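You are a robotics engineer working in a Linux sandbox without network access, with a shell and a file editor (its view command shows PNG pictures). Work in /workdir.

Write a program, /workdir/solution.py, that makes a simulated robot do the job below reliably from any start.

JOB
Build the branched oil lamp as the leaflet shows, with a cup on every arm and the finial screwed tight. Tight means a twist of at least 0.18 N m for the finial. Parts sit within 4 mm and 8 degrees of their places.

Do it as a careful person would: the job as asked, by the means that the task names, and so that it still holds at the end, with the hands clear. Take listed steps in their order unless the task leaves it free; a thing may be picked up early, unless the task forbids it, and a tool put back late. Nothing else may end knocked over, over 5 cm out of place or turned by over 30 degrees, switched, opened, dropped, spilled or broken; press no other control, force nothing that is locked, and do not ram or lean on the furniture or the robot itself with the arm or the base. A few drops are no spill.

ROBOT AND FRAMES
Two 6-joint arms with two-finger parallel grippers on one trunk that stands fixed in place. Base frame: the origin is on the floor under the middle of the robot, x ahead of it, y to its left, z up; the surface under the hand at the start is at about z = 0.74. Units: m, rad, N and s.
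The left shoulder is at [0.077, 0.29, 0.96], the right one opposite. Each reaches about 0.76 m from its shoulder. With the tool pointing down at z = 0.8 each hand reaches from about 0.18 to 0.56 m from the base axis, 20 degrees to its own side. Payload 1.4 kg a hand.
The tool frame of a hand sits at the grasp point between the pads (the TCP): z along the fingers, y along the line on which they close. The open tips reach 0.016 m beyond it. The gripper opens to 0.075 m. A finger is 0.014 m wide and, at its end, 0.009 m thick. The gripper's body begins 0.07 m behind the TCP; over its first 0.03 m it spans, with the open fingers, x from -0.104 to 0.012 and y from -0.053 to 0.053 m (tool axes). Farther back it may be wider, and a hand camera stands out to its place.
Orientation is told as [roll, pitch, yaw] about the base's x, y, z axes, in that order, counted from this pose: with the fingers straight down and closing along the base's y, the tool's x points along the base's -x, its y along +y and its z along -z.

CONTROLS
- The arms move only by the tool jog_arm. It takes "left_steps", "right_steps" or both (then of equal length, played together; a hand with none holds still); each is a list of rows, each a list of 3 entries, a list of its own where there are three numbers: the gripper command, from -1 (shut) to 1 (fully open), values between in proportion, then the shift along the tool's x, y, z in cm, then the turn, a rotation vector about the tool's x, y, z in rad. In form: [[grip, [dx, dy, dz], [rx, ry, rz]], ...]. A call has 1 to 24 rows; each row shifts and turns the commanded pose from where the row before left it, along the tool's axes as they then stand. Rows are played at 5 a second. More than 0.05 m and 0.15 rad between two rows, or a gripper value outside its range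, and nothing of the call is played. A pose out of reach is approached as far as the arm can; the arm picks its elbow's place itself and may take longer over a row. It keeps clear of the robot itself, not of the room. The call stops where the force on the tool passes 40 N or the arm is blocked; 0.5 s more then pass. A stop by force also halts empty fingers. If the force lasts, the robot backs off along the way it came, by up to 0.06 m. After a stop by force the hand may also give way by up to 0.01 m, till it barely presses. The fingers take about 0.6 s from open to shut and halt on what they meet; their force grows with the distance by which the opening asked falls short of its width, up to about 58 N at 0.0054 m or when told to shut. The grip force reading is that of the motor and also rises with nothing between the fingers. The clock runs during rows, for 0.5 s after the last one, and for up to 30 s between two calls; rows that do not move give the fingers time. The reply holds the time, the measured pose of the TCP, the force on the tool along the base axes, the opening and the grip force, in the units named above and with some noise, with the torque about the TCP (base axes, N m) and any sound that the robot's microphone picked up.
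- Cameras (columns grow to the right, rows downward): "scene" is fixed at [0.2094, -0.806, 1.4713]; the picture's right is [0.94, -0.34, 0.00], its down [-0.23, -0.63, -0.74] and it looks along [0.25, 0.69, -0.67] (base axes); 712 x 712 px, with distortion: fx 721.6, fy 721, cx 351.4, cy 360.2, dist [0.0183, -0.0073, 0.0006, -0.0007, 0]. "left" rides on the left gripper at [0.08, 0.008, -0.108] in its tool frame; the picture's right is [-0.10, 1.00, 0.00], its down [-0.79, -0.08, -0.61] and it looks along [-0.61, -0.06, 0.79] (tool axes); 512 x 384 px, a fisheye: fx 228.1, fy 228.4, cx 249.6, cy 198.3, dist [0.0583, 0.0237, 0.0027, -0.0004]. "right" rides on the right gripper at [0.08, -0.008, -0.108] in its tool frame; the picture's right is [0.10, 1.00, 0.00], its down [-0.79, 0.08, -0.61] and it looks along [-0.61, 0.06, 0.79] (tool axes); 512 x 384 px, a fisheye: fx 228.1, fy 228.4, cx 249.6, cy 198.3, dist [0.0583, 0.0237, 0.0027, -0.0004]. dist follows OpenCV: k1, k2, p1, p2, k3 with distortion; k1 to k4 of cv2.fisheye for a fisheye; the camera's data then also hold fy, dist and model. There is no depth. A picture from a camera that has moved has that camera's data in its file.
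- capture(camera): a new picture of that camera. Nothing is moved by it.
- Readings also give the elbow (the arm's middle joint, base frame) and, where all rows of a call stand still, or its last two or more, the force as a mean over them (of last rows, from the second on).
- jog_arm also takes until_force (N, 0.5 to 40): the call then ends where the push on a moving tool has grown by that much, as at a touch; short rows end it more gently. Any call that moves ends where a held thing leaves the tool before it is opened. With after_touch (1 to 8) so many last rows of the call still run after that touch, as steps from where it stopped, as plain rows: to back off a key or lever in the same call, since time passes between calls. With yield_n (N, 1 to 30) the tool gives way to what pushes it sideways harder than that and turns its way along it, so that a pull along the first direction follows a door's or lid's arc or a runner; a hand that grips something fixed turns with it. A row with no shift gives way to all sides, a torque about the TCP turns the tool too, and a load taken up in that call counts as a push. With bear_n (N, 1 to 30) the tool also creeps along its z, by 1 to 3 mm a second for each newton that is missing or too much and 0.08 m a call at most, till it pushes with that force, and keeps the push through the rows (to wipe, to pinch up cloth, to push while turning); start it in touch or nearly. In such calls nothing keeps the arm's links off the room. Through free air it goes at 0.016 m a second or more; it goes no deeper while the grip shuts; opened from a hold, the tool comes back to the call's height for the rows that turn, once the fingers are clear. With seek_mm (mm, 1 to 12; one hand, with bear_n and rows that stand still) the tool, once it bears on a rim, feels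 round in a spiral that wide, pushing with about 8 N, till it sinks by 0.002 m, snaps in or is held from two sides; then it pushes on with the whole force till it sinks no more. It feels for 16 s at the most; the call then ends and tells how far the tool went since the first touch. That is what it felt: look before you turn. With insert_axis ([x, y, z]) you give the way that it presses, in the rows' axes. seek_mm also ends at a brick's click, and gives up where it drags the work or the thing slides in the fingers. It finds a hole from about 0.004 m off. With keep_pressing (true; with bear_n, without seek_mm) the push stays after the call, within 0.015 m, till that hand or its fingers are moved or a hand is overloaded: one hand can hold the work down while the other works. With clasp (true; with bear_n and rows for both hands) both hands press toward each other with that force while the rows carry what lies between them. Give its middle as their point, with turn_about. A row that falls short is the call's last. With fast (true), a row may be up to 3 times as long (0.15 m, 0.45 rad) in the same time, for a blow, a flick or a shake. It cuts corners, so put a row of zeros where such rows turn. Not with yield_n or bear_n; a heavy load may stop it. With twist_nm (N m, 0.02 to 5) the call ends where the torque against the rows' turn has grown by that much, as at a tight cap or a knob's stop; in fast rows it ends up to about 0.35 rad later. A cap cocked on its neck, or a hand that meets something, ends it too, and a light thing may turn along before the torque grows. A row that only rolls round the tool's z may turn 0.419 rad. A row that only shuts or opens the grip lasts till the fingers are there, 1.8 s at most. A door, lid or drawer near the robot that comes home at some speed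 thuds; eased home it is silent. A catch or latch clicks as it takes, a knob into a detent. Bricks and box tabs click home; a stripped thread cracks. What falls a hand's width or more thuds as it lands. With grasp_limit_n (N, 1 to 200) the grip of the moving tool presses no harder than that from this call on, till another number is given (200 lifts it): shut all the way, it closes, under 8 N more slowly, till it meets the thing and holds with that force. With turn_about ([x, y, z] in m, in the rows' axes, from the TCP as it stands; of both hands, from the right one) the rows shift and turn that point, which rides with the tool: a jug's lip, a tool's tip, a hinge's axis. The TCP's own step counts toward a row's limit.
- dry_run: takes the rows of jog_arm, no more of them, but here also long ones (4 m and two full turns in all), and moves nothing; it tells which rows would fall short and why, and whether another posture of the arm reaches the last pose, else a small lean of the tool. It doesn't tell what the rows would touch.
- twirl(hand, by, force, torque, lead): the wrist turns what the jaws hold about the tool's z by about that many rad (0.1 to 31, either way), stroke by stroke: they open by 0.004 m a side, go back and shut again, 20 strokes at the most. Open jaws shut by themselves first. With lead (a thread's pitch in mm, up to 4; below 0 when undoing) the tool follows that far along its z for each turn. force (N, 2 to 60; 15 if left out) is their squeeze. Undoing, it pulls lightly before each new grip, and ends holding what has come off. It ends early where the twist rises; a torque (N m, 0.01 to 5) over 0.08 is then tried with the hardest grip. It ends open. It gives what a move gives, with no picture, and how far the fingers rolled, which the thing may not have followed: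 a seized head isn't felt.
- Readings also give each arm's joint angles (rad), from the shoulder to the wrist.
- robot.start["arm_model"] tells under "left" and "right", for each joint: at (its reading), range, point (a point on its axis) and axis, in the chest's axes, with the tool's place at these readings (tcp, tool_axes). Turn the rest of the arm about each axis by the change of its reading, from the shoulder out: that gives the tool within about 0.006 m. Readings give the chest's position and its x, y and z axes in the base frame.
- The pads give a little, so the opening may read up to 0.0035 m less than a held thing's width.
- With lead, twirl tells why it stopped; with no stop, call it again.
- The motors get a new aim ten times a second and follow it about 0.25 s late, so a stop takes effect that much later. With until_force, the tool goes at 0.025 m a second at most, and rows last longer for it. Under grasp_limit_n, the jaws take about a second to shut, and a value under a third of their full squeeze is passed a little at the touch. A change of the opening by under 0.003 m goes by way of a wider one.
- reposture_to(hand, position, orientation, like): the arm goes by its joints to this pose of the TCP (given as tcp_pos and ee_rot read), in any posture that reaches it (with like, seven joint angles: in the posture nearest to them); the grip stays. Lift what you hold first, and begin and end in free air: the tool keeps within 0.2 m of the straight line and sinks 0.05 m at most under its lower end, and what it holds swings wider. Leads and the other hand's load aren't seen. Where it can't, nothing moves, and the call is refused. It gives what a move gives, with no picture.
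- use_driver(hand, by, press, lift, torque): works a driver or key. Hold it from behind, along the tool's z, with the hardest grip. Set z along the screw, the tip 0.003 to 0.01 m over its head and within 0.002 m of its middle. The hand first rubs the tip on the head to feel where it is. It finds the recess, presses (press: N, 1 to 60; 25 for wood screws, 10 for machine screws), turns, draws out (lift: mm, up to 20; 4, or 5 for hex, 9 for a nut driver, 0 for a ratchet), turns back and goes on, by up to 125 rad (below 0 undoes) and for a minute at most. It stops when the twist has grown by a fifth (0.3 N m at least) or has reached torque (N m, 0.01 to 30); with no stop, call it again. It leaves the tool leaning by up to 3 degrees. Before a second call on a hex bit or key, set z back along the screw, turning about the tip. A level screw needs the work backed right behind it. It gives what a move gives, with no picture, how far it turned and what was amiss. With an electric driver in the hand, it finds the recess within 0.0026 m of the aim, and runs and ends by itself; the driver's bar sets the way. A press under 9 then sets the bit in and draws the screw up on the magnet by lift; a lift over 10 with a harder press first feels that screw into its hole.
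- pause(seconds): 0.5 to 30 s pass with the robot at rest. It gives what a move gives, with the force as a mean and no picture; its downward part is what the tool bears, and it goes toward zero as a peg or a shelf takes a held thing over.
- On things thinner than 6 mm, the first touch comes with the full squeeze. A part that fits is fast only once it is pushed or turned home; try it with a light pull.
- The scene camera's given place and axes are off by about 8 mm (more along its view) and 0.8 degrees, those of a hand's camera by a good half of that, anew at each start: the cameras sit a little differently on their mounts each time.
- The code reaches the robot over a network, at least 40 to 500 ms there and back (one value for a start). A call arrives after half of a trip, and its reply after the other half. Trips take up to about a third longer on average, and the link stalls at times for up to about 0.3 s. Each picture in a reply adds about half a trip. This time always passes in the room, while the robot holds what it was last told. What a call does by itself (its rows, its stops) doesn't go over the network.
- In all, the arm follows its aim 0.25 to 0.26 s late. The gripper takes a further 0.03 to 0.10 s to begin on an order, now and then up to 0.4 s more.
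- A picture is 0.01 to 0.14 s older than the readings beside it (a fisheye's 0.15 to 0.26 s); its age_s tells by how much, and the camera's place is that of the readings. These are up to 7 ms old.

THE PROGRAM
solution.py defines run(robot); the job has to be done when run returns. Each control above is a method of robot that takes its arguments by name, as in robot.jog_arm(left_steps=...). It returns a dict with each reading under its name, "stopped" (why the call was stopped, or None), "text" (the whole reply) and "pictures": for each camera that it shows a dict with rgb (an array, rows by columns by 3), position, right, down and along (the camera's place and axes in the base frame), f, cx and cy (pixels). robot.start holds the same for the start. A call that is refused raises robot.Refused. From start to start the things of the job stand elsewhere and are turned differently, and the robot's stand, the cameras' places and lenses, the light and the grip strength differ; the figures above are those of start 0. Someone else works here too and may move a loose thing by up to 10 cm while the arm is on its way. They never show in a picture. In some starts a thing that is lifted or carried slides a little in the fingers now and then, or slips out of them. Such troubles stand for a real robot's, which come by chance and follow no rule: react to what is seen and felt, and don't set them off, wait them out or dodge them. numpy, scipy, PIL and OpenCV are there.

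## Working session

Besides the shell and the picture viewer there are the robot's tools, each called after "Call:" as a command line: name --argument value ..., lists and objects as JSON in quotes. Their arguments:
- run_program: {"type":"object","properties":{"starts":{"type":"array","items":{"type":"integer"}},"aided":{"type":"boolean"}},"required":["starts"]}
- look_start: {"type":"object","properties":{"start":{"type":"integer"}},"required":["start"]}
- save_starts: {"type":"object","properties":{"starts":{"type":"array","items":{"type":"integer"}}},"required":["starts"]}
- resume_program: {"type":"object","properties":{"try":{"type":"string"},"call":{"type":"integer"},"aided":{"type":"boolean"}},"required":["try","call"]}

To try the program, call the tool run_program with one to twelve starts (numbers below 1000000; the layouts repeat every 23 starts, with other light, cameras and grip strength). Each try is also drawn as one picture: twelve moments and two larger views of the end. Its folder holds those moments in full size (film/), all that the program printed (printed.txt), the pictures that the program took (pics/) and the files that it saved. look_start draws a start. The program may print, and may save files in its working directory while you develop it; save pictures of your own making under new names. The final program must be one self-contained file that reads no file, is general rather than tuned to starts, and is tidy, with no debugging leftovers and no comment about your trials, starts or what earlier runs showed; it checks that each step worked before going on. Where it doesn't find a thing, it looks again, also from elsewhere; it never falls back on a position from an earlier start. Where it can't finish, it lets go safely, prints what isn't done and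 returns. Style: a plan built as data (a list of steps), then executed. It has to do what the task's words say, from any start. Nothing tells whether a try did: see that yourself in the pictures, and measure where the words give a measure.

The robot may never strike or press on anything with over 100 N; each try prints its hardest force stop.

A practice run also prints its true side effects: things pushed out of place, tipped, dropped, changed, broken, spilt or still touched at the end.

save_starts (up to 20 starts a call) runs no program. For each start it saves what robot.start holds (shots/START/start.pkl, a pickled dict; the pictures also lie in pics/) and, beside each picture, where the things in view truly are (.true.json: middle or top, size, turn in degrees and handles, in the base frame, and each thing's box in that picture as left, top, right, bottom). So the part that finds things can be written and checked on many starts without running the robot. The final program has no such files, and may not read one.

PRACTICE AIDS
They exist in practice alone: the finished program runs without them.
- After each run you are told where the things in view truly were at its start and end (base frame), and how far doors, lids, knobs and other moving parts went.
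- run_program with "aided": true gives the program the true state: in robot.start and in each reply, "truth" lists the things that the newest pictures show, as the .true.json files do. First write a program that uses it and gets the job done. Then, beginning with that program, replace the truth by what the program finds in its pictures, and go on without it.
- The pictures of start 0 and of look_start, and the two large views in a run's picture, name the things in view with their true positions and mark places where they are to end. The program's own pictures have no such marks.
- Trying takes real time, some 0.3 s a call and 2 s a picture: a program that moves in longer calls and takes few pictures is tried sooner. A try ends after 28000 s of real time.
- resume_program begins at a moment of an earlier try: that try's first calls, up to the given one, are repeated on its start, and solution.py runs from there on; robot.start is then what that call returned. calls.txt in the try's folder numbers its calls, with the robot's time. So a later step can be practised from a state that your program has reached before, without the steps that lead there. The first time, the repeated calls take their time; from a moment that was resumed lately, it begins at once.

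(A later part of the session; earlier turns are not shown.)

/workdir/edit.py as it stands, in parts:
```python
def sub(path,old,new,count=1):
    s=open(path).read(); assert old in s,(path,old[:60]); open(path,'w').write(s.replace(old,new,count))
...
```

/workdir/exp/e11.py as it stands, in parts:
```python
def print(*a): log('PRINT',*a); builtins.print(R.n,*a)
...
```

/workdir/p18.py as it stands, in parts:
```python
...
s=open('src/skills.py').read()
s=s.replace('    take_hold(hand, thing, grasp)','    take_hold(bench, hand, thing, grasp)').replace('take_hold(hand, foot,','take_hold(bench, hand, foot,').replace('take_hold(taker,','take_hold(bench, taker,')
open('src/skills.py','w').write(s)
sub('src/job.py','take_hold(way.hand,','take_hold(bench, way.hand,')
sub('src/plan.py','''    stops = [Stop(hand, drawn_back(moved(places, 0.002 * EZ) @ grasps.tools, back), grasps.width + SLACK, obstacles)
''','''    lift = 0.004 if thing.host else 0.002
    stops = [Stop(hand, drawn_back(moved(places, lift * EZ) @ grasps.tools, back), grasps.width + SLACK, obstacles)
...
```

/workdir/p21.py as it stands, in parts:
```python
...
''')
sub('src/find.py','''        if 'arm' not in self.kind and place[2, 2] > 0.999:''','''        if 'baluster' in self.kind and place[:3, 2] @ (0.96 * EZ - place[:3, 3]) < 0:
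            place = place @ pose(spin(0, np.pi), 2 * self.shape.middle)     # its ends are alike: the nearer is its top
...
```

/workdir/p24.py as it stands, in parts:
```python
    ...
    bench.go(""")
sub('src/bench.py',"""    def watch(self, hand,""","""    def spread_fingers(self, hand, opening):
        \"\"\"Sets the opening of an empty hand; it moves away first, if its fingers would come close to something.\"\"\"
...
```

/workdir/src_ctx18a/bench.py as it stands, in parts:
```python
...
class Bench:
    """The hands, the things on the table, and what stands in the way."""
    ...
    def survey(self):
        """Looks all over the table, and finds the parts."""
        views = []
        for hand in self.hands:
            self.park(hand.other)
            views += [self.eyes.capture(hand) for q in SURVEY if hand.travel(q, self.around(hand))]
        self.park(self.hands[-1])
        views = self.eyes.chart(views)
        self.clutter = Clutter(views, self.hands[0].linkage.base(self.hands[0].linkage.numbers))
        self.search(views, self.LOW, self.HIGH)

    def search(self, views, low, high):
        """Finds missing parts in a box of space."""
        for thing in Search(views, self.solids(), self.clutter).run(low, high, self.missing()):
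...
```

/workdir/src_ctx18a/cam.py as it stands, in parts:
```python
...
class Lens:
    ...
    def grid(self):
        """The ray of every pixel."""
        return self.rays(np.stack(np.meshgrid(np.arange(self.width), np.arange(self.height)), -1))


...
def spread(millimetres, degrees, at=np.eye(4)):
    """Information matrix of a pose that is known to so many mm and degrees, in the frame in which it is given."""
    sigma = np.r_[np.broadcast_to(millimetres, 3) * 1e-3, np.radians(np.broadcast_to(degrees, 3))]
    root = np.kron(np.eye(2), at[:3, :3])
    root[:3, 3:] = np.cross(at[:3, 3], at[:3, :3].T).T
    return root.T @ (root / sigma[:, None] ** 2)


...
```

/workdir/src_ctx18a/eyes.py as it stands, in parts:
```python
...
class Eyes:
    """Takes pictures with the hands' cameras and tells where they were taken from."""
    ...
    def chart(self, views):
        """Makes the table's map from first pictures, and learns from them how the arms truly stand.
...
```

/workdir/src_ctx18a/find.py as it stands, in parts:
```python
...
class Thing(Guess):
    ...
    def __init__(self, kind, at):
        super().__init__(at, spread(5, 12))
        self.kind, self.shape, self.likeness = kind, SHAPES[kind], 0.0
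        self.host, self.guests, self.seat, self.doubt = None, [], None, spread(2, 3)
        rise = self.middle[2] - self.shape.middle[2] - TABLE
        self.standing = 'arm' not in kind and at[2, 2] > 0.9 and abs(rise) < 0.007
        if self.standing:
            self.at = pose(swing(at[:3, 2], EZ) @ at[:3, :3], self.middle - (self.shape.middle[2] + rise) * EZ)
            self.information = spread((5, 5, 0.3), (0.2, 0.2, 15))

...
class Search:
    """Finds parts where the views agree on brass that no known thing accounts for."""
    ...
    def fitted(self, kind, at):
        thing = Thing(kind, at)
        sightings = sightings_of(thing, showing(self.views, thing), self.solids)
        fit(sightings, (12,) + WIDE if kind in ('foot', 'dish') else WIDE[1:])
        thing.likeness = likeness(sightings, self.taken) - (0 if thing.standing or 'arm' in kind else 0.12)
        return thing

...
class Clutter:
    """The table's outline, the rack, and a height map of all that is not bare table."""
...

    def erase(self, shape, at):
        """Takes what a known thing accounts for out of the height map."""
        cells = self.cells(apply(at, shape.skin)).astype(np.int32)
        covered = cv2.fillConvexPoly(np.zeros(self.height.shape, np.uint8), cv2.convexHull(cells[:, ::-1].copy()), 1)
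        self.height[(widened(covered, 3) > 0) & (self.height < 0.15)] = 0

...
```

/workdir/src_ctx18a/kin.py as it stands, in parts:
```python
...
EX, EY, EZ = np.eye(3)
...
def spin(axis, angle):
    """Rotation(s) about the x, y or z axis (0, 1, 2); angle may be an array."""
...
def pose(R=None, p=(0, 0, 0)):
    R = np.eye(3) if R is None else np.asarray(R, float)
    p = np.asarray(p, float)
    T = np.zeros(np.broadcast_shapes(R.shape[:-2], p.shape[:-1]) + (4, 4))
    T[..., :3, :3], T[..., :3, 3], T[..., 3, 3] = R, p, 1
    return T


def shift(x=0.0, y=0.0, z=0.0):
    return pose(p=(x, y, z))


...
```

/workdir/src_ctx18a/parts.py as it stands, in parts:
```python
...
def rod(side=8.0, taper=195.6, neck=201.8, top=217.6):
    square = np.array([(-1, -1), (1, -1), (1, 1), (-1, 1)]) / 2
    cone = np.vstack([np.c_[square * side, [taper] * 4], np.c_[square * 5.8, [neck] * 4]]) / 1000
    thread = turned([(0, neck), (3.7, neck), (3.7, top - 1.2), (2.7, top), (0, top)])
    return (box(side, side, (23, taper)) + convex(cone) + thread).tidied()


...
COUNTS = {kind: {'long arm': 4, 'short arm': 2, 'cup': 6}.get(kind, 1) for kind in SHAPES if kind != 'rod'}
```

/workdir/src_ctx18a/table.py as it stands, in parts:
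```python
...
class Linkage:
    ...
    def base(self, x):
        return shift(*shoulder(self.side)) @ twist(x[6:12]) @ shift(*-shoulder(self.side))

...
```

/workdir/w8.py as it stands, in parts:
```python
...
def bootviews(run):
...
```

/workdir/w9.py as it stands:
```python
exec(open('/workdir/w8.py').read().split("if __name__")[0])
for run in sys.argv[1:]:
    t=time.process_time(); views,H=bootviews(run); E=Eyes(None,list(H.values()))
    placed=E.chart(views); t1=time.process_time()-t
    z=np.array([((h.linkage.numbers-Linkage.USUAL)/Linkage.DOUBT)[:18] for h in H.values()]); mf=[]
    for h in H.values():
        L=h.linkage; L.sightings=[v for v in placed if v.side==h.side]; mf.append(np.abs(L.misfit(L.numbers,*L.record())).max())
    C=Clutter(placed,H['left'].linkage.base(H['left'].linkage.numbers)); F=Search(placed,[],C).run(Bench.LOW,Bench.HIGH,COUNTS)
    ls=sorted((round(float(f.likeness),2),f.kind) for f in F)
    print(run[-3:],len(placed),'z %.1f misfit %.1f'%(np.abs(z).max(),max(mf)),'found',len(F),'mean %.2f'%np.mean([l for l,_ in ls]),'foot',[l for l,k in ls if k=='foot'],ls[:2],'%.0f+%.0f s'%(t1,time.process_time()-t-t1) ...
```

View /workdir/v/m.png

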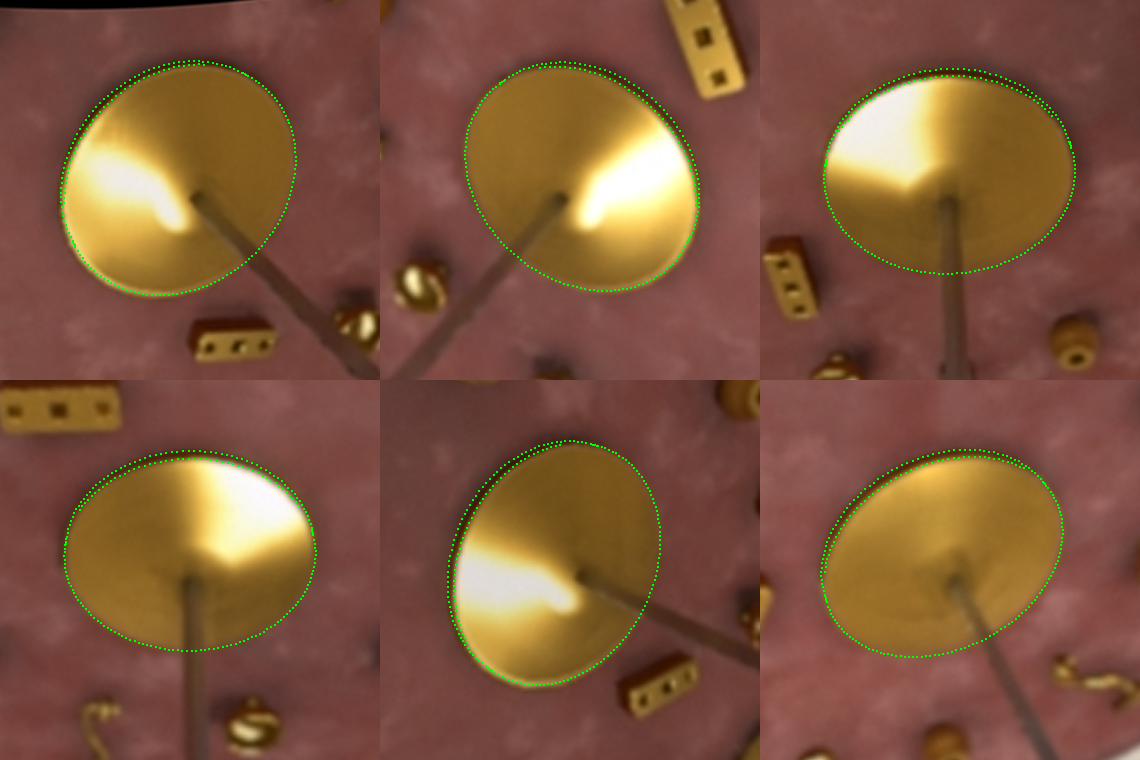

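```bash
cd /workdir; export OMP_NUM_THREADS=1; cat > x2.py <<'E'
exec(open('/workdir/w8.py').read().split("if __name__")[0])
run=sys.argv[1]
views,H=bootviews(run); E=Eyes(None,list(H.values())); placed=E.chart(views)
C=Clutter(placed,H['left'].linkage.base(H['left'].linkage.numbers))
S=Search(placed,[],C)
_l=likeness
def likeness(ss,taken=None):
    print('   ',[(s.view.name,s.count,round(float(s.support),2),round(float(_l([s],taken)),2)) for s in ss]); return _l(ss,taken)
for at in [shift(0.482,0.020,0.74),shift(0.482,0.010,0.74),shift(0.492,0.020,0.74),shift(0.502,0.0,0.74)]+[shift(0.482,0.020,0.74)@pose(spin(2,a)) for a in (0.5,1,2,3)]:
    t=S.fitted('foot',at); print((t.at[:3,3]*1e3).round(2),t.at[2,:3].round(4),t.likeness)
    t=S.fitted('foot',t.at); print((t.at[:3,3]*1e3).round(2),t.at[2,:3].round(4),t.likeness)
E
python3 x2.py 031_start128
```

```text
    [('l4', 174, 0.22, 0.33), ('r16', 186, 0.28, 0.36), ('l3', 186, 0.38, 0.4), ('r15', 207, 0.41, 0.34), ('r12', 215, 0.54, 0.47), ('l5', 175, 0.41, 0.5), ('l0', 216, 0.49, 0.47)]
[485.12  20.68 740.04] [-0. -0.  1.] 0.4276675397229313
    [('l4', 174, 0.7, 0.6), ('r16', 182, 0.85, 0.64), ('l3', 191, 0.88, 0.65), ('r15', 203, 0.86, 0.54), ('l5', 179, 0.86, 0.75), ('r12', 216, 0.99, 0.65), ('l0', 216, 0.99, 0.67)]
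[484.81  20.54 740.12] [-0. -0.  1.] 0.6650846802147893
    [('r16', 189, 0.23, 0.33), ('l4', 166, 0.21, 0.29), ('r15', 211, 0.38, 0.33), ('l3', 181, 0.3, 0.34), ('r12', 216, 0.41, 0.42), ('l0', 215, 0.44, 0.44), ('r17', 169, 0.36, 0.43)]
[485.32  20.57 740.02] [-0.  0.  1.] 0.38244858962031764
    [('l4', 178, 0.71, 0.61), ('r16', 184, 0.86, 0.63), ('l3', 193, 0.89, 0.65), ('r15', 206, 0.86, 0.53), ('l5', 182, 0.84, 0.75), ('r12', 216, 0.99, 0.66), ('l0', 216, 0.98, 0.67)]
[484.78  20.51 740.14] [-0.  0.  1.] 0.663491285290843
    [('l4', 166, 0.69, 0.58), ('r16', 175, 0.73, 0.58), ('l3', 179, 0.82, 0.62), ('r15', 197, 0.81, 0.52), ('l5', 172, 0.83, 0.72), ('r12', 216, 0.99, 0.66), ('l0', 216, 0.99, 0.68)]
[484.97  20.59 740.08] [-0. -0.  1.] 0.6461556520608083
    [('l4', 144, 0.31, 0.33), ('r16', 158, 0.19, 0.27), ('l3', 147, 0.27, 0.29), ('r15', 186, 0.4, 0.33), ('l5', 147, 0.47, 0.48), ('r12', 206, 0.43, 0.43), ('l0', 184, 0.44, 0.42)]
[485.31  20.76 740.02] [-0.  0.  1.] 0.38091593604282714
    [('r16', 146, 0.21, 0.27), ('l4', 144, 0.24, 0.27), ('r15', 181, 0.37, 0.31), ('l3', 147, 0.26, 0.28), ('r17', 149, 0.44, 0.44), ('r12', 150, 0.27, 0.27), ('l5', 147, 0.4, 0.44)]
[485.46  20.37 739.98] [-0.  0.  1.] 0.33599443921192745
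    [('l4', 169, 0.76, 0.62), ('r16', 178, 0.82, 0.63), ('l3', 183, 0.87, 0.64), ('r15', 197, 0.83, 0.54), ('l5', 169, 0.91, 0.75), ('r12', 215, 0.99, 0.66), ('l0', 216, 0.98, 0.67)]
[484.96  20.56 740.09] [-0. -0.  1.] 0.6654785114894376
    [('l4', 169, 0.61, 0.53), ('r16', 183, 0.7, 0.56), ('l3', 188, 0.8, 0.61), ('r15', 205, 0.81, 0.5), ('r12', 216, 0.98, 0.65), ('l5', 177, 0.78, 0.71), ('l0', 216, 0.98, 0.66)]
[484.87  20.63 740.12] [-0.  0.  1.] 0.6263512131396337
    [('l4', 173, 0.71, 0.6), ('r16', 185, 0.85, 0.63), ('l3', 187, 0.88, 0.64), ('r15', 204, 0.85, 0.53), ('l5', 176, 0.87, 0.75), ('r12', 216, 0.99, 0.65), ('l0', 216, 0.98, 0.67)]
[484.82  20.54 740.13] [-0.  0.  1.] 0.6594221110356321
    [('l4', 180, 0.69, 0.6), ('r16', 184, 0.81, 0.62), ('l3', 197, 0.85, 0.63), ('r15', 202, 0.83, 0.51), ('r12', 216, 0.99, 0.65), ('l5', 185, 0.85, 0.75), ('l0', 216, 0.99, 0.67)]
[484.77  20.51 740.15] [-0.  0.  1.] 0.6528003721795681
    [('l4', 144, 0.95, 0.6), ('r16', 167, 0.84, 0.6), ('l3', 162, 0.88, 0.56), ('r15', 189, 0.83, 0.53), ('l5', 147, 0.95, 0.72), ('r12', 214, 0.99, 0.66), ('l0', 190, 0.98, 0.64)]
[485.03  20.56 740.06] [-0.  0.  1.] 0.6411947055381548
    [('l4', 174, 0.17, 0.28), ('r16', 183, 0.29, 0.36), ('l3', 189, 0.35, 0.39), ('r15', 206, 0.42, 0.36), ('r12', 215, 0.53, 0.48), ('l5', 180, 0.39, 0.49), ('l0', 216, 0.49, 0.47)]
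[485.19  20.67 740.04] [0. 0. 1.] 0.4230461027428768
    [('l4', 173, 0.77, 0.64), ('r16', 180, 0.85, 0.65), ('l3', 187, 0.88, 0.65), ('r15', 202, 0.83, 0.53), ('l5', 178, 0.87, 0.75), ('r12', 215, 0.99, 0.66), ('l0', 216, 0.98, 0.68)]
[484.86  20.53 740.12] [0. 0. 1.] 0.6719455292317584
    [('l4', 171, 0.7, 0.61), ('r16', 184, 0.84, 0.64), ('l3', 187, 0.88, 0.64), ('r15', 206, 0.85, 0.54), ('r12', 216, 0.99, 0.66), ('l5', 177, 0.85, 0.74), ('l0', 216, 0.98, 0.66)]
[484.79  20.54 740.13] [0. 0. 1.] 0.6613049754765469
    [('l4', 177, 0.72, 0.61), ('r16', 182, 0.83, 0.63), ('l3', 191, 0.88, 0.66), ('r15', 204, 0.83, 0.53), ('l5', 180, 0.84, 0.74), ('r12', 215, 0.99, 0.66), ('l0', 216, 0.99, 0.67)]
[484.79  20.51 740.14] [0. 0. 1.] 0.6623782177406581
```

```bash
cd /workdir; export OMP_NUM_THREADS=1; python3 - <<'E'
from edit import *
sub('src/find.py',"self.information = spread((5, 5, 0.3), (0.2, 0.2, 15))","self.information = spread((5, 5, 0.3), (0.2, 0.2, 15 if 'hub' in kind else 0.5))")
E
cat dev.py | head -20; python3 x2.py 031_start128 | grep -v "^   "; ls -d runs/03[01]_* runs/029_*
```

```text
import sys,pickle,json,time,os
sys.path.insert(0,'/workdir')
for f in os.environ.get('MODS','head kin cam table shape fit body hand parts find eyes grasp bench plan skills job').split():
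    exec(compile(open(f'/workdir/src/{f}.py').read(),f'/workdir/src/{f}.py','exec'))
from mont import mont
np.set_printoptions(precision=4,suppress=True,linewidth=170)
U=np.array([1000]*3+[57.3]*3)
exec(open('/workdir/lg.py').read())
[485.06  20.45 740.  ] [-0.01  0.    1.  ] 0.6823594289990781
[485.09  20.44 739.98] [-0.01  0.    1.  ] 0.6822969369950099
[484.99  20.57 739.99] [-0.01 -0.    1.  ] 0.6738532763596307
[485.09  20.45 739.99] [-0.01  0.    1.  ] 0.6816855195557835
[485.17  20.47 739.96] [-0.01  0.    1.  ] 0.6761863348485594
[485.09  20.47 739.98] [-0.01  0.    1.  ] 0.6802786271716444
[484.87  20.5  739.99] [-0. -0.  1.] 0.677892398483422
[485.1   20.47 739.97] [-0.01  0.    1.  ] 0.6802438381555058
[485.03  20.47 740.  ] [-0.01  0.    1.  ] 0.6802177682792546
[485.05  20.46 740.  ] [-0.01  0.    1.  ] 0.6804115378014232
[485.03  20.46 740.  ] [-0.    0.01  1.  ] 0.6846062466462692
[485.06  20.47 739.99] [-0.    0.01  1.  ] 0.6872706083043721
[485.04  20.47 740.01] [0.   0.01 1.  ] 0.6802931964463294
[485.04  20.47 740.01] [0.   0.01 1.  ] 0.6805442012417476
[485.04  20.46 739.99] [0.01 0.   1.  ] 0.6776363175822794
[485.1   20.48 739.98] [0.01 0.   1.  ] 0.6768733754006095
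runs/029_start100
runs/029_start101
runs/029_start108
runs/029_start110
runs/029_start96
runs/029_start97
runs/029_start98
runs/029_start99
runs/030_start102
runs/030_start103
runs/030_start105
runs/030_start106
runs/030_start112
runs/030_start113
runs/030_start114
runs/030_start95
runs/031_start118
runs/031_start124
runs/031_start125
runs/031_start128
runs/031_start131
runs/031_start133
runs/031_start134
runs/031_start136
```

```bash
cd /workdir; export OMP_NUM_THREADS=1; python3 - <<'E'
from edit import *
sub('src/find.py','''    def erase(self, shape, at):''','''    def posts(self):
        """Points over the middles of broad unknown things: such a one may be the foot, with its thin rod."""
        broad = ndimage.binary_erosion((self.height > 0) & ~self.leaflet, np.ones((25, 25)))
        return (self.grid[::3, ::3][broad[::3, ::3]][:, None] + np.outer(np.arange(0, 0.23, 0.01), EZ)).reshape(-1, 3)

    def erase(self, shape, at):''')
sub('src/bench.py','''        self.search(views, self.LOW, self.HIGH)
''','''        self.search(views, self.LOW, self.HIGH)
        if self.lamp is None:
            self.astray = self.clutter.posts()
''')
E
cat > x3.py <<'E'
exec(open('/workdir/w8.py').read().split("if __name__")[0])
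run=sys.argv[1]
views,H=bootviews(run); E=Eyes(None,list(H.values())); placed=E.chart(views)
C=Clutter(placed,H['left'].linkage.base(H['left'].linkage.numbers))
F=Search(placed,[],C).run(Bench.LOW,Bench.HIGH,COUNTS)
for f in F:
    if f.kind!='foot': C.erase(*f.solid)
    else: print('foot',f.at[:3,3],f.likeness)
P=C.posts(); print(len(F),P.shape); print(np.unique((P[:,:2]*1e3).round(),axis=0).tolist())
E
python3 x3.py 031_start128 & python3 x3.py 031_start134; wait; (python3 w9.py 031_start118 031_start124 031_start125 031_start131 031_start133 031_start136 > /tmp/a.txt &  python3 w9.py 029_start96 029_start97 029_start98 029_start99 029_start100 029_start101 > /tmp/b.txt; wait); cat /tmp/a.txt /tmp/b.txt
```

```text
foot [ 0.56 -0.21  0.74] 0.6413914889986507
20 (667, 3)
[[539.0, -213.0], [539.0, -204.0], [539.0, -195.0], [548.0, -222.0], [548.0, -213.0], [548.0, -204.0], [548.0, -195.0], [548.0, -186.0], [557.0, -231.0], [557.0, -222.0], [557.0, -213.0], [557.0, -204.0], [557.0, -195.0], [557.0, -186.0], [566.0, -231.0], [566.0, -222.0], [566.0, -213.0], [566.0, -204.0], [566.0, -195.0], [566.0, -186.0], [575.0, -222.0], [575.0, -213.0], [575.0, -204.0], [575.0, -195.0], [575.0, -186.0], [584.0, -213.0], [584.0, -204.0], [584.0, -195.0], [593.0, -204.0]]
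foot [0.49 0.02 0.74] 0.6743065032324169
20 (621, 3)
[[458.0, 12.0], [458.0, 21.0], [467.0, 3.0], [467.0, 12.0], [467.0, 21.0], [467.0, 30.0], [476.0, 3.0], [476.0, 12.0], [476.0, 21.0], [476.0, 30.0], [476.0, 39.0], [485.0, -6.0], [485.0, 3.0], [485.0, 12.0], [485.0, 21.0], [485.0, 30.0], [485.0, 39.0], [485.0, 48.0], [494.0, 3.0], [494.0, 12.0], [494.0, 21.0], [494.0, 30.0], [494.0, 39.0], [503.0, 12.0], [503.0, 21.0], [503.0, 30.0], [512.0, 21.0]]
118 24 z 3.8 misfit 3.8 found 20 mean 0.84 foot [0.66] [(0.66, 'foot'), (0.69, 'short arm')] 9+14 s
124 24 z 1.7 misfit 5.8 found 20 mean 0.78 foot [0.6] [(0.6, 'foot'), (0.65, 'long arm')] 9+14 s
125 24 z 1.9 misfit 4.1 found 20 mean 0.80 foot [0.6] [(0.6, 'foot'), (0.61, 'long arm')] 10+14 s
131 24 z 1.6 misfit 4.7 found 20 mean 0.81 foot [0.67] [(0.67, 'foot'), (0.68, 'dish')] 8+12 s
133 24 z 2.3 misfit 4.4 found 20 mean 0.80 foot [0.73] [(0.69, 'long arm'), (0.7, 'short arm')] 8+13 s
136 24 z 1.7 misfit 4.2 found 20 mean 0.83 foot [0.7] [(0.67, 'long arm'), (0.68, 'long arm')] 9+12 s
t96 24 z 2.0 misfit 4.2 found 20 mean 0.80 foot [0.75] [(0.65, 'long arm'), (0.67, 'long arm')] 9+13 s
t97 24 z 1.8 misfit 4.7 found 20 mean 0.81 foot [0.76] [(0.68, 'long arm'), (0.7, 'short arm')] 9+15 s
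t98 24 z 3.0 misfit 4.5 found 20 mean 0.82 foot [0.66] [(0.66, 'foot'), (0.67, 'short arm')] 9+11 s
t99 24 z 2.4 misfit 4.4 found 20 mean 0.84 foot [0.69] [(0.69, 'foot'), (0.72, 'long arm')] 9+12 s
100 24 z 1.8 misfit 5.4 found 20 mean 0.83 foot [0.62] [(0.62, 'foot'), (0.75, 'long arm')] 9+12 s
101 24 z 1.8 misfit 8.7 found 20 mean 0.80 foot [0.69] [(0.64, 'long arm'), (0.65, 'short arm')] 9+13 s
```

```bash
cd /workdir; cat src/skills.py
```

```text
# ---------------------------------------------------------------- taking and putting

LIGHT, FIRM, HARDEST = 12, 30, 200  # grip forces
LIFT = 13                           # how much of the lamp's weight a hand takes, within its payload


@contextmanager
def retreating(retreat):
    """Gets a hand out of a tight place before a trouble is passed on."""
    try:
        yield
    except Trouble:
        retreat()
        raise


def in_hand(hand, thing, place):
    """Makes a thing the hand's own. Between the pads it may slide and swing; it rolls only in a loose hold."""
    degrees = (1, 4, 1) if hand.hold.firm else (8, 6, 8) if thing.kind in HUBS else (2, 5, 2)
    thing.put(hand, place, spread((2, 0.7, 2), degrees, inv(hand.tool) @ place))


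def still_there(bench, thing, views):
    """Fits a thing that is about to be taken to new pictures; tells whether they show it. Of the lamp, the rod will do."""
    there = bench.confirm(thing, views) or bench.brass_at(thing, views)[0] > 0.45
    return thing is bench.lamp and borne_out(bench.refit(thing.family[:2], views, True)[thing.guests[0]]) > 0.45 or there


def reach_for(bench, hand, thing, grasp):
    """Brings the open fingers round a thing, by what the hand's camera shows. For a lying arm they touch the table."""
    passed = thing.host is hand.other
    bench.spread_fingers(hand, grasp.opening)
    bench.go(hand, drawn_back(thing.place @ grasp.start, STANDOFF))
    with retreating(lambda: hand.glide(drawn_back(thing.place @ grasp.start, STANDOFF))):
        for back in (0.02, 0.0):
            views = [bench.eyes.look(hand)] + [hand.other.view] * passed
            bench.check_rack(views[0])
            gone = [] if passed else bench.gone(views[0])
            if thing not in gone and not still_there(bench, thing, views):
                gone.append(thing)
            for lost in gone * (not passed):
                bench.lose(lost)
            if gone:
                raise Trouble(f'the {gone[0].kind} is not where it was')
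            tool = drawn_back(thing.place @ grasp.start, back)
            clearance = skin_of(gripper(hand.side, tool, grasp.opening)[4:])[:, 2].min() - TABLE
            flat = thing.kind in HUBS and clearance < 0.005
            hand.settle(moved(tool, 0.002 * flat * EZ), 0.002 if back else 0.0012)
        if flat:
            hand.glide(moved(tool, -(clearance + 0.005) * EZ), 0.002)


def take_hold(bench, hand, thing, grasp, force=FIRM):
    """Shuts the fingers on a thing. If its width is not what it should be, the thing has to be looked for anew."""
    place = thing.place @ grasp.start @ inv(grasp.tools)
    place = moved(place, -apply(inv(hand.tool) @ place, grasp.pinch)[1] * hand.tool[:3, 1])
    hand.grip(0.0, grasp_limit_n=force)
    log('  width %.1f of %.1f' % (hand.width * 1e3, grasp.width * 1e3))
    if not -0.005 < hand.width - grasp.width < (0.003 if grasp.firm else 0.006):
        hand.grip(max(grasp.opening, hand.width + SLACK))
        hand.glide(drawn_back(hand.tool, STANDOFF))
        if thing.host is None:
            bench.lose(thing)
        raise Trouble(f'the fingers did not close on the {thing.kind} as they should')
    hand.hold, hand.mishaps, grasp.width = grasp, 0, max(grasp.width, hand.width)
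    in_hand(hand, thing, place)


def see_hold(bench, hand, others=()):
    """Finds how a part sits in the fingers; tells whether the pictures show it there."""
    thing = hand.load
    if hand.width < 0.003:
        raise Slip(thing)
    hand.sure = bench.confirm(thing, [bench.eyes.look(hand), *others])
    return hand.sure


def check_hold(bench, hand, others=()):
    if not see_hold(bench, hand, others):
        raise Trouble(f'the {hand.load.kind} does not sit in the fingers as it should')


def pick(bench, hand, thing, grasp):
    bench.latest = [(thing.kind, grasp.pinch)]
    reach_for(bench, hand, thing, grasp)
    take_hold(bench, hand, thing, grasp)
    hand.glide(moved(hand.tool, 0.04 * EZ))
    check_hold(bench, hand)


def let_go(hand, place, host=None, slack=SLACK):
    """Eases a part's weight on to the table or its host, opens the fingers and draws them back."""
    hand.contact = hand.weight * EZ
    with suppress(Slip):
        hand.glide(hand.tool)
        hand.grip(hand.hold.width + slack)
    hand.contact, hand.bias, hand.opening = np.zeros(3), np.zeros(6), min(hand.hold.width + slack, Hand.OPEN)
    if host:
        hand.load.put(host, place, looseness(hand.load.kind))
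    else:
        hand.load.lay(place)
    hand.glide(drawn_back(hand.tool, 0.045))


def put_down(bench, hand, place, lean):
    """Sets a part down on the table, and finds where it has come to rest."""
    thing = hand.load
    bench.go(hand, moved(place, 0.03 * EZ) @ hand.grasp)
    seen = see_hold(bench, hand)
    bench.check_rack(hand.view)
    if seen:
        hand.settle(moved(place, 0.006 * EZ) @ hand.grasp, 0.002)
    hand.glide(moved(place, -0.002 * EZ) @ hand.grasp, 0.004)
    let_go(hand, lain(thing, place, lean), slack=SLACK if seen else 3 * SLACK)
    if not seen or bench.confirm(thing, [bench.eyes.look(hand)]) < 0.8:
        hand.grip(hand.width + 3 * SLACK)           # in case it hangs between the fingers
        bench.lose(thing)
        bench.find_missing()


def drag(hand, start, end):
    """Slides the held lamp from one place on the table to another, with most of its weight in the hand."""
    way = (end - start)[:3, 3]
    hand.contact = (hand.weight - LIFT) * (EZ - 0.5 * way / max(np.linalg.norm(way), 0.01))
    hand.follow([between(start, end, s) @ hand.grasp for s in np.linspace(0, 1, 3 + pieces(np.linalg.norm(way), 0.01))])
    log('  slid', untwist(inv(end @ hand.grasp) @ hand.tool) * U, hand.force, hand.width)


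def feel_yaw(hand, place, grasp):
    """Turns the place of the lamp as its square rod is turned, by the rod's widths from three bearings."""
    bearings, widths, yaws = [], [], np.radians(np.arange(-45, 45, 0.5))
    for turn in (-0.25, 0.25, 0.0):
        hand.grip(0.02)
        hand.glide(place @ pose(spin(2, turn)) @ grasp, shake=True)
        hand.grip(0.0, grasp_limit_n=LIGHT)
        x, y = (inv(place) @ hand.tool)[:2, 1]
        bearings, widths = bearings + [np.arctan2(y, x)], widths + [hand.width]
    off = yaws[:, None] - bearings
    misses = widths - 0.008 * (np.abs(np.cos(off)) + np.abs(np.sin(off)))
    best = (misses.var(1) + 0.3 * misses.mean(1) ** 2).argmin()
    log('  felt', np.array(bearings), np.array(widths) * 1e3, np.degrees(yaws[best]), misses[best] * 1e3)
    return place @ pose(spin(2, yaws[best]))


def slide(bench, hand, grasp, goal):
    """Slides the lamp over the table by its rod. It turns only while it slides, so a long turn takes some swaying."""
    def standing():
        place = foot.place
        return pose(swing(place[:3, 2], EZ) @ place[:3, :3], np.r_[apply(place, grasp.pinch)[:2], TABLE])

    foot = bench.lamp
    bench.park(hand.other)
    reach_for(bench, hand, foot, grasp)
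    take_hold(bench, hand, foot, grasp, HARDEST)
    start = standing()
    distance, turn = gap(start, goal)
    sways = [(-1) ** k * SWAY for k in range(int(np.ceil((turn / 5 - distance) / 0.04)))]
    corners = np.array([start[:3, 3]] + [goal[:3, 3] + sway for sway in sways + [0]])
    along = np.r_[0, np.cumsum(np.linalg.norm(np.diff(corners, axis=0), axis=1) + 0.001)]
    for corner, share in zip(corners[1:], along[1:] / along[-1]):
        drag(hand, standing(), pose(between(start, goal, share)[:3, :3], corner))
    for _ in range(2):
        if gap(standing(), goal)[0] > 0.01:
            drag(hand, standing(), goal)
    place, hand.contact = standing(), hand.weight * EZ
    hand.glide(hand.tool)
    let_go(hand, feel_yaw(hand, place, inv(place) @ hand.tool) if hand.width > 0.0083 else place)
    bench.yaw_known = True
    bench.align_lamp()


def hand_over(bench, giver, take, place):
    taker, thing = giver.other, giver.load
    bench.go(giver, place @ giver.grasp)
    check_hold(bench, giver)
    reach_for(bench, taker, thing, take)
    take_hold(bench, taker, thing, take)
    giver.grip(giver.hold.width + SLACK)
    giver.glide(drawn_back(giver.tool, 0.05))
    check_hold(bench, taker, [bench.eyes.look(giver)])
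    bench.park(giver)


# ---------------------------------------------------------------- mounting

GAP = 0.003                         # how far above its host a part is lined up
TAPS = 0.0007 * np.sqrt(np.arange(18))[:, None] * spin(2, 2.4 * np.arange(18))[:, :, 0]       # where to try, round the aim


def watch_seat(bench, way, view):
    """A low picture of a seat by the free hand, from out of the way.

    It looks across the line of sight of another picture; the finial, though, shows only between the fingers."""
    def liking(toward):
        return -2.5 * (toward @ sight) ** 2 - 4 * (toward[:, 2] - 0.3) ** 2

    sight = way.hand.tool[:3, 1] if way.kind == 'finial' else unit((view.at[:3, 3] - way.mouth) * (1, 1, 0))
    return bench.watch(way.hand.other, way.mouth, liking, 0.12, 0.035, Obstacles((way.path(), 0.004)))


def line_up(bench, way, watchers):
    """Brings a held part just over its seat, by pictures that show both; gives the hands that now watch the seat."""
    hand, thing = way.hand, way.hand.load
    host = bench.mounted('bowl')[0] if way.kind == 'finial' else way.hosts         # the bowl hides most of the rod
    views = [bench.eyes.glance(each) for each in [hand] + watchers]
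    views += watch_seat(bench, way, views[-1])
    things = [thing, host] + [host.host] * (host.kind in (*HUBS, 'bowl'))
    for doubtful in (thing, host, None):
        seen = bench.refit(things, views, True, way.mouth)
        if min(borne_out(seen[thing]), borne_out(seen[host])) > 0.45:
            break
        if doubtful and borne_out(seen[doubtful]) <= 0.45:
            bench.confirm(doubtful, views)
    log('  off', untwist(inv(way.hosts.place @ way.seats) @ thing.place) * U - [0, 0, lead(way.kind) * 1000, 0, 0, 0])
    hand.sure = borne_out(seen[thing]) >= 0.35
    if not hand.sure:
        raise Trouble(f'the {thing.kind} does not sit in the fingers as it should')
    if borne_out(seen[host]) < 0.25:
        bench.lose(bench.lamp)
        raise Trouble(f'the {host.kind} is not where it was')
    hand.settle(way.aim(lead(way.kind) + (hover(way.kind) if way.kind == 'finial' else GAP)), 0.001)
    return [hand.other] * (len(views) > 1)


def tap(way, aside, depth=0.006):
    """Sets a part down on its host, a little beside its aim; tells how far it got below the host's top."""
    top = lead(way.kind)
    way.hand.follow([moved(way.aim(top + height), aside) for height in np.r_[GAP, GAP, -np.arange(0, depth + 0.001, 0.003)]])
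    log('  tap', aside[:2] * 1e3, (way.hand.tool - way.aim(top))[:3, 3] * 1e3)
    return top - way.height


def enter(way):
    """Taps a part on its host, here and there about its aim, till it goes in; tells whether it did.

    Many taps would drag an arm aside, so a cup gets only a few."""
    return any(tap(way, aside) > 0.003 for aside in TAPS[:7 if way.kind == 'cup' else None])


def caught(hand):
    """Whether the thread holds the finial against a light pull."""
    tool = hand.tool
    hand.glide(moved(tool, 0.008 * EZ), 0.003)
    log('  pulled', (hand.tool - tool)[:3, 3] * 1e3)
    return (hand.tool - tool)[2, 3] < 0.0015


def find_thread(way):
    """Taps the finial on the rod till it drops on to the thread. The drop is small, so the rod's top is felt first."""
    hand, depths = way.hand, []
    for side in (-0.006, 0.006) * 2:
        if caught(hand):
            return True
        depths.append(tap(way, side * hand.tool[:3, 1], 0.009))
        if side > 0:
            hand.load.at = hand.load.at @ shift(z=min(depths[-2:]))
    return any(caught(hand) or tap(way, 1.4 * aside, 0.009) > 0.0012 for aside in TAPS) or caught(hand)


def sink(way, height):
    """Lowers a part to a height over its seat, bit by bit, wiggling it where it sticks; tells whether it got there."""
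    for _ in range(12):
        goal = max(height, way.height - 0.02)
        way.hand.glide(way.aim(goal), 0.005, shake=goal == height)
        if way.height > goal + 0.007:
            turns = [pose(spin(2, yaw)) for yaw in (0.1, 0.2, 0.1, 0, -0.1, -0.2, -0.1, 0)]
            way.hand.follow([way.aim(goal + 0.005, turn) for turn in turns], True)
            log('  wiggled', (way.height - goal) * 1e3)
        if goal == height or way.height > goal + 0.012:
            break
    return way.height < height + 0.007


def lift_off(way, height):
    """Lifts a part off its seat, stretch by stretch; tells whether it came."""
    for _ in range(12):
        way.hand.glide(way.aim(min(way.height + 0.025, height)), 0.006)
        if way.height > height - 0.004:
            return True
    return False


def on_pin(bench, way, views):
    """Whether the pictures show the held cup down on its pin, rather than standing on top of it.

    The hub tips under a light push, so the cup may sink just as far in either case: the arm is fitted both ways."""
    arm, start, height, tries = way.hosts, way.hosts.at, way.height, []
    for above, benefit in ((0.0, 0.0), (lead('cup'), 0.1)):
        arm.at, arm.information = start @ pose(spin(1, (above - height) / REACH[arm.kind])), arm.doubt
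        sightings = sightings_of(arm, views, bench.solids([arm]) + bench.clutter.screens, fixed=True)
        fit(sightings)
        tries.append((borne_out(sightings) + likeness(sightings) + benefit, way.height))
    log('  on pin', height * 1e3, np.array(tries) * (1, 1000))
    arm.at, (score, height) = start, max(tries)
    return score > 0.85 and height < 0.004


def plug(bench, way, watchers):
    """Pushes an arm's peg down its socket, or a cup down its pin; tells whether it is felt and seen to be there."""
    sink(way, -0.003)
    log('  pushed', way.height * 1e3)
    views = [bench.eyes.glance(each) for each in [way.hand] + watchers]
    if way.kind == 'cup':
        return way.height < 0.004 and on_pin(bench, way, views)
    bench.refit([way.hand.load, way.hosts], views, True, way.mouth)
    log('  plugged', untwist(inv(way.hosts.place @ way.seats) @ way.hand.load.place) * U)
    return way.height < 0.003


def thread(bench, way, watchers):
    """Lowers a part down the rod; tells whether it went."""
    hand, thing = way.hand, way.hand.load
    if way.pivot:
        if not sink(way, way.turning):
            return False
        place, grasp = thing.place, hand.hold.as_held(hand)
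        hand.grip(0.0, grasp_limit_n=LIGHT)
        hand.follow([place @ grasp.pivoted(s * way.pivot).tools for s in np.linspace(0, 1, 12)])
        hand.grip(0.0, grasp_limit_n=FIRM)
        in_hand(hand, thing, place)
        bench.confirm(thing, [bench.eyes.glance(hand)])
    return sink(way, way.drop - 0.001) or bool(way.pivot)


class Strokes:
    """The strokes by which a hand turns the finial down its thread."""
    PITCH, TRAVEL = 0.00125 / (2 * np.pi), 0.0065       # how far it sinks for each rad, and in all
    SNUG, TIGHT = 0.15, 0.35                            # twists, as they are read: the joints' friction is in them

    def __init__(self, hand):
        self.hand, self.home, self.axis, self.turned = hand, hand.tool, hand.load.place[:3, 3], 0.0

    def aim(self, angle, lift=0.0):
        """The tool's pose at some angle into a stroke."""
        sunk = min(self.PITCH * (self.turned + angle), self.TRAVEL)
        return moved(shift(*self.axis) @ pose(spin(2, -angle)) @ shift(*-self.axis) @ self.home, (lift - sunk) * EZ)

    @property
    def angle(self):
        return -untwist(self.hand.tool @ inv(self.home))[5]

    @property
    def twist(self):
        return min(self.hand.torque[2], -self.hand.torque @ self.hand.reading[:3, 2])

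    def turn(self):
        """Makes a stroke; tells whether the finial has come to bear. A free stroke shows where the thread's axis lies."""
        hand, start = self.hand, self.hand.tool
        with suppress(Slip):
            stop = hand.follow([self.aim(angle) for angle in np.linspace(self.angle, STROKE, 21)[1:]], twist_nm=self.SNUG)
            log('  stroke %.1f %.2f' % (self.turned, self.angle), stop, 'off', (hand.tool - self.aim(self.angle))[:3, 3] * 1e3, 'F', hand.force, 'T', hand.torque, '%.2f w %.1f' % (self.twist, hand.width * 1e3))
            if not stop and self.twist < self.SNUG:
                stroke = (hand.tool @ inv(start))[:2, :2]
                self.axis[:2] = np.linalg.solve(np.eye(2) - stroke, hand.tool[:2, 3] - stroke @ start[:2, 3])
                return False
        return True

    def regrip(self, force):
        """Goes back with open fingers, for the next stroke."""
        hand, angle = self.hand, self.angle
        with suppress(Slip):
            hand.glide(hand.tool, shake=True)
            hand.grip(0.042)
        hand.opening = 0.042
        hand.follow([self.aim(back, 0.004) for back in np.linspace(angle, 0, 2 + pieces(abs(angle), 0.12))])
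        self.turned += angle
        with suppress(Trouble):
            hand.settle(self.aim(0), 0.0015)
        hand.grip(0.0, grasp_limit_n=force)
        log('  regrip', force, 'off', (hand.tool - self.aim(0))[:3, 3] * 1e3, 'w %.1f' % (hand.width * 1e3))
        if hand.width < 0.012:
            raise Slip(hand.load)

    def tighten(self):
        """Makes a stroke by small steps, till the twist has twice been read as tight; tells whether it has."""
        twists = [0.0]
        with suppress(Slip):
            for angle in np.arange(0.05, STROKE, 0.05):
                self.hand.follow([self.aim(angle)])
                twists.append(self.twist)
                log('  tighten %.3f %.3f' % (angle, self.angle), 'off', (self.hand.tool - self.aim(self.angle))[:3, 3] * 1e3, 'F', self.hand.force, 'T', self.hand.torque, '%.2f w %.1f' % (self.twist, self.hand.width * 1e3))
                if min(twists[-2:]) > self.TIGHT:
                    return True
        return False


def screw(bench, way, watchers=()):
    """Starts the finial on its thread and turns it till it is tight; tells whether the thread took it."""
    hand = way.hand
    hand.contact = (hand.weight + 3) * EZ
    hand.glide(hand.tool, shake=True)
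    strokes = Strokes(hand)
    snug, hand.contact = strokes.turn(), hand.weight * EZ
    hand.glide(hand.tool, shake=True)
    if not caught(hand):
        hand.contact = np.zeros(3)
        return False
    for _ in range(24):
        strokes.regrip(HARDEST if snug else FIRM)
        bench.tight = snug and strokes.tighten()
        if bench.tight:
            break
        snug = strokes.twist > strokes.SNUG if snug else strokes.turn()
    return True


def sits(bench, thing, views, slack):
    """Whether the pictures show a part on its seat. It can't lie deeper than that: there the host's place is at fault."""
    if not views or bench.confirm(thing, views) < 0.6:
        return False
    off = inv(thing.seat) @ thing.at
    log('  sits', untwist(off) * U)
    return (np.linalg.norm(off[:2, 3]) < 0.0035 + slack and -0.006 < off[2, 3] < 0.004 + slack
            and off[2, 2] > np.cos(0.12 + 30 * slack))


def check_seat(bench, thing, views, slack=0.0):
    """Makes sure that a part is on its seat, with a closer look if these pictures leave a doubt."""
    if not sits(bench, thing, views, slack):
        thing.at, views = thing.seat, bench.look_round(thing.middle, (-0.8, 0.0, 0.8), 0.5, 0.12, 0.04)
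        bench.refit([thing.host], views)
        if not sits(bench, thing, views, slack):
            host = thing.host
            bench.lose(thing)
            raise Trouble(f'the {thing.kind} does not sit on the {host.kind}')


def insert(bench, way):
    """Gets a held part from over its seat on to it, in several tries; gives the hands that watch."""
    begin, finish = (find_thread, screw) if way.kind == 'finial' else (enter, thread if way.kind in HEIGHTS else plug)
    watchers = line_up(bench, way, [])
    for _ in range(4):
        watchers = line_up(bench, way, watchers)
        if begin(way) and finish(bench, way, watchers):
            return watchers
        if not lift_off(way, lead(way.kind) + GAP):
            return watchers
    raise Trouble(f'the {way.kind} does not go on the {way.hosts.kind}')


def release(bench, way, watchers=()):
    """Lets a mounted part go, and checks that it sits right."""
    thing = way.hand.load
    log('  end', untwist(inv(way.hosts.place @ way.seats) @ thing.place) * U)
    thing.seat = way.seats
    let_go(way.hand, way.hosts.place @ thing.seat, way.hosts)
    check_seat(bench, thing, [bench.eyes.glance(each) for each in (way.hand, *watchers)])


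def seat(bench, way):
    """Mounts the part that a hand holds. One that can't be lifted off again is let go where it is."""
    above, watchers = lead(way.kind) + hover(way.kind), []
    bench.go(way.hand, way.aim(above))
    see_hold(bench, way.hand)
    try:
        watchers = insert(bench, way)
    except Trouble as trouble:
        if not isinstance(trouble, Slip) and lift_off(way, above):
            raise
    release(bench, way, watchers)
```

```bash
cd /workdir; W=220 ./lg.sh 031_start118 925 975 "plan_\|glide" | cut -c1-230 | head -50; grep -n "looseness" -A8 src/parts.py src/plan.py | head -40
```

```text
928|2513    settle [-0.7  4.  -2.2] [-0.5  0.8 -0.4] [-1.5  0.1 -0.6] [-0.8 -0.2 -0. ]
932|2520   fit cup [ 0.5 -0.9  0.6 -0.  -0.   0. ] l=0.58 s=0.82/65,0.95/48,0.71/28 | long arm [ 1.2 -0.8  0.2 -0.6 -0.4 -0.6] l=0.76 s=0.86/149,0.85/106,0.68/186 | cross hub [ 1.3 -0.6 -0.2 -0.   0.   0.1] l=0.28 s=0.61
932|2520   off [ 0.87 -0.99  2.87 -0.64  0.11  0.5 ]
933|2525    settle [0.1 0.2 0.5]
934|2528   tap [ 1.37 -5.84] [ 3.42 -5.36 -5.67]
935|2530   tap [-1.35  5.84] [ 1.37  6.7  -5.79]
936|2532   tap [0. 0.] [ 4.06  0.14 -2.49]
937|2535   tap [-0.52  0.47] [ 0.86  0.37 -7.79]
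938|2539   pushed 0.569735853131581
940|2539   fit cup [-1.9 -0.8 -4.7 -0.2  0.9  0. ] l=0.53 s=0.73/56,0.70/35 | long arm [-0.  -0.4 -3.   2.3  0.5 -0.9] l=0.66 s=0.81/148,0.77/167 loc [0, 0]
940|2539   plugged [ 0.06  0.1   0.33  1.93 -1.59  0.83]
940|2539   end [ 0.06  0.1   0.33  1.93 -1.59  0.83]
945|2545   fit cup [-0.7 -0.7 -0.3  0.1  0.7 -0.9] l=0.64 s=0.77/99,0.74/90 loc [0, 0]
945|2545   sits [ 1.04 -0.02  7.96  2.92 -2.4  -3.44]
953|2568   fit long arm [ 1.4  0.6  0.   0.4  0.1 -2.3] l=0.08 s=0.05/79,0.12/54,0.20/101 loc [1, 1, 1]
953|2568   fit cup [-0.   1.3  0.3  0.2 -0.1  1.4] l=0.77 s=0.81/117,0.75/118,0.62/116 loc [1, 1, 1]
953|2568   sits [-2.27 -3.72  3.73  2.58 -2.05  1.97]
953|2568 PRINT mount cup 1 of 6: the cup does not sit on the long arm
963|2591  search 5 found [] missing {'cup': 2}
963|2591  search 5 found [] missing {'cup': 2}
974|2618  search 5 found [] missing {'cup': 2}
974|2618  search 5 found [('cup', [447.0, -180.0, 865.0], 0.59)] missing {'cup': 1}
src/plan.py:26:def looseness(kind):
src/plan.py-27-    """How far a mounted part may lie off its seat. Those on the rod lie flat on each other."""
src/plan.py-28-    return spread((0.6, 0.6, 1.5), (0.4, 0.4, 4) if kind in HEIGHTS else (2, 2, 4))
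src/plan.py-29-
src/plan.py-30-
src/plan.py-31-def free_seats(bench, kind):
src/plan.py-32-    """The hosts that have room for a part, and the poses that it may take on them."""
src/plan.py-33-    if kind in HEIGHTS:
src/plan.py-34-        seats = shift(z=HEIGHTS[kind]) @ turns(4 if 'hub' in kind else 72)
```

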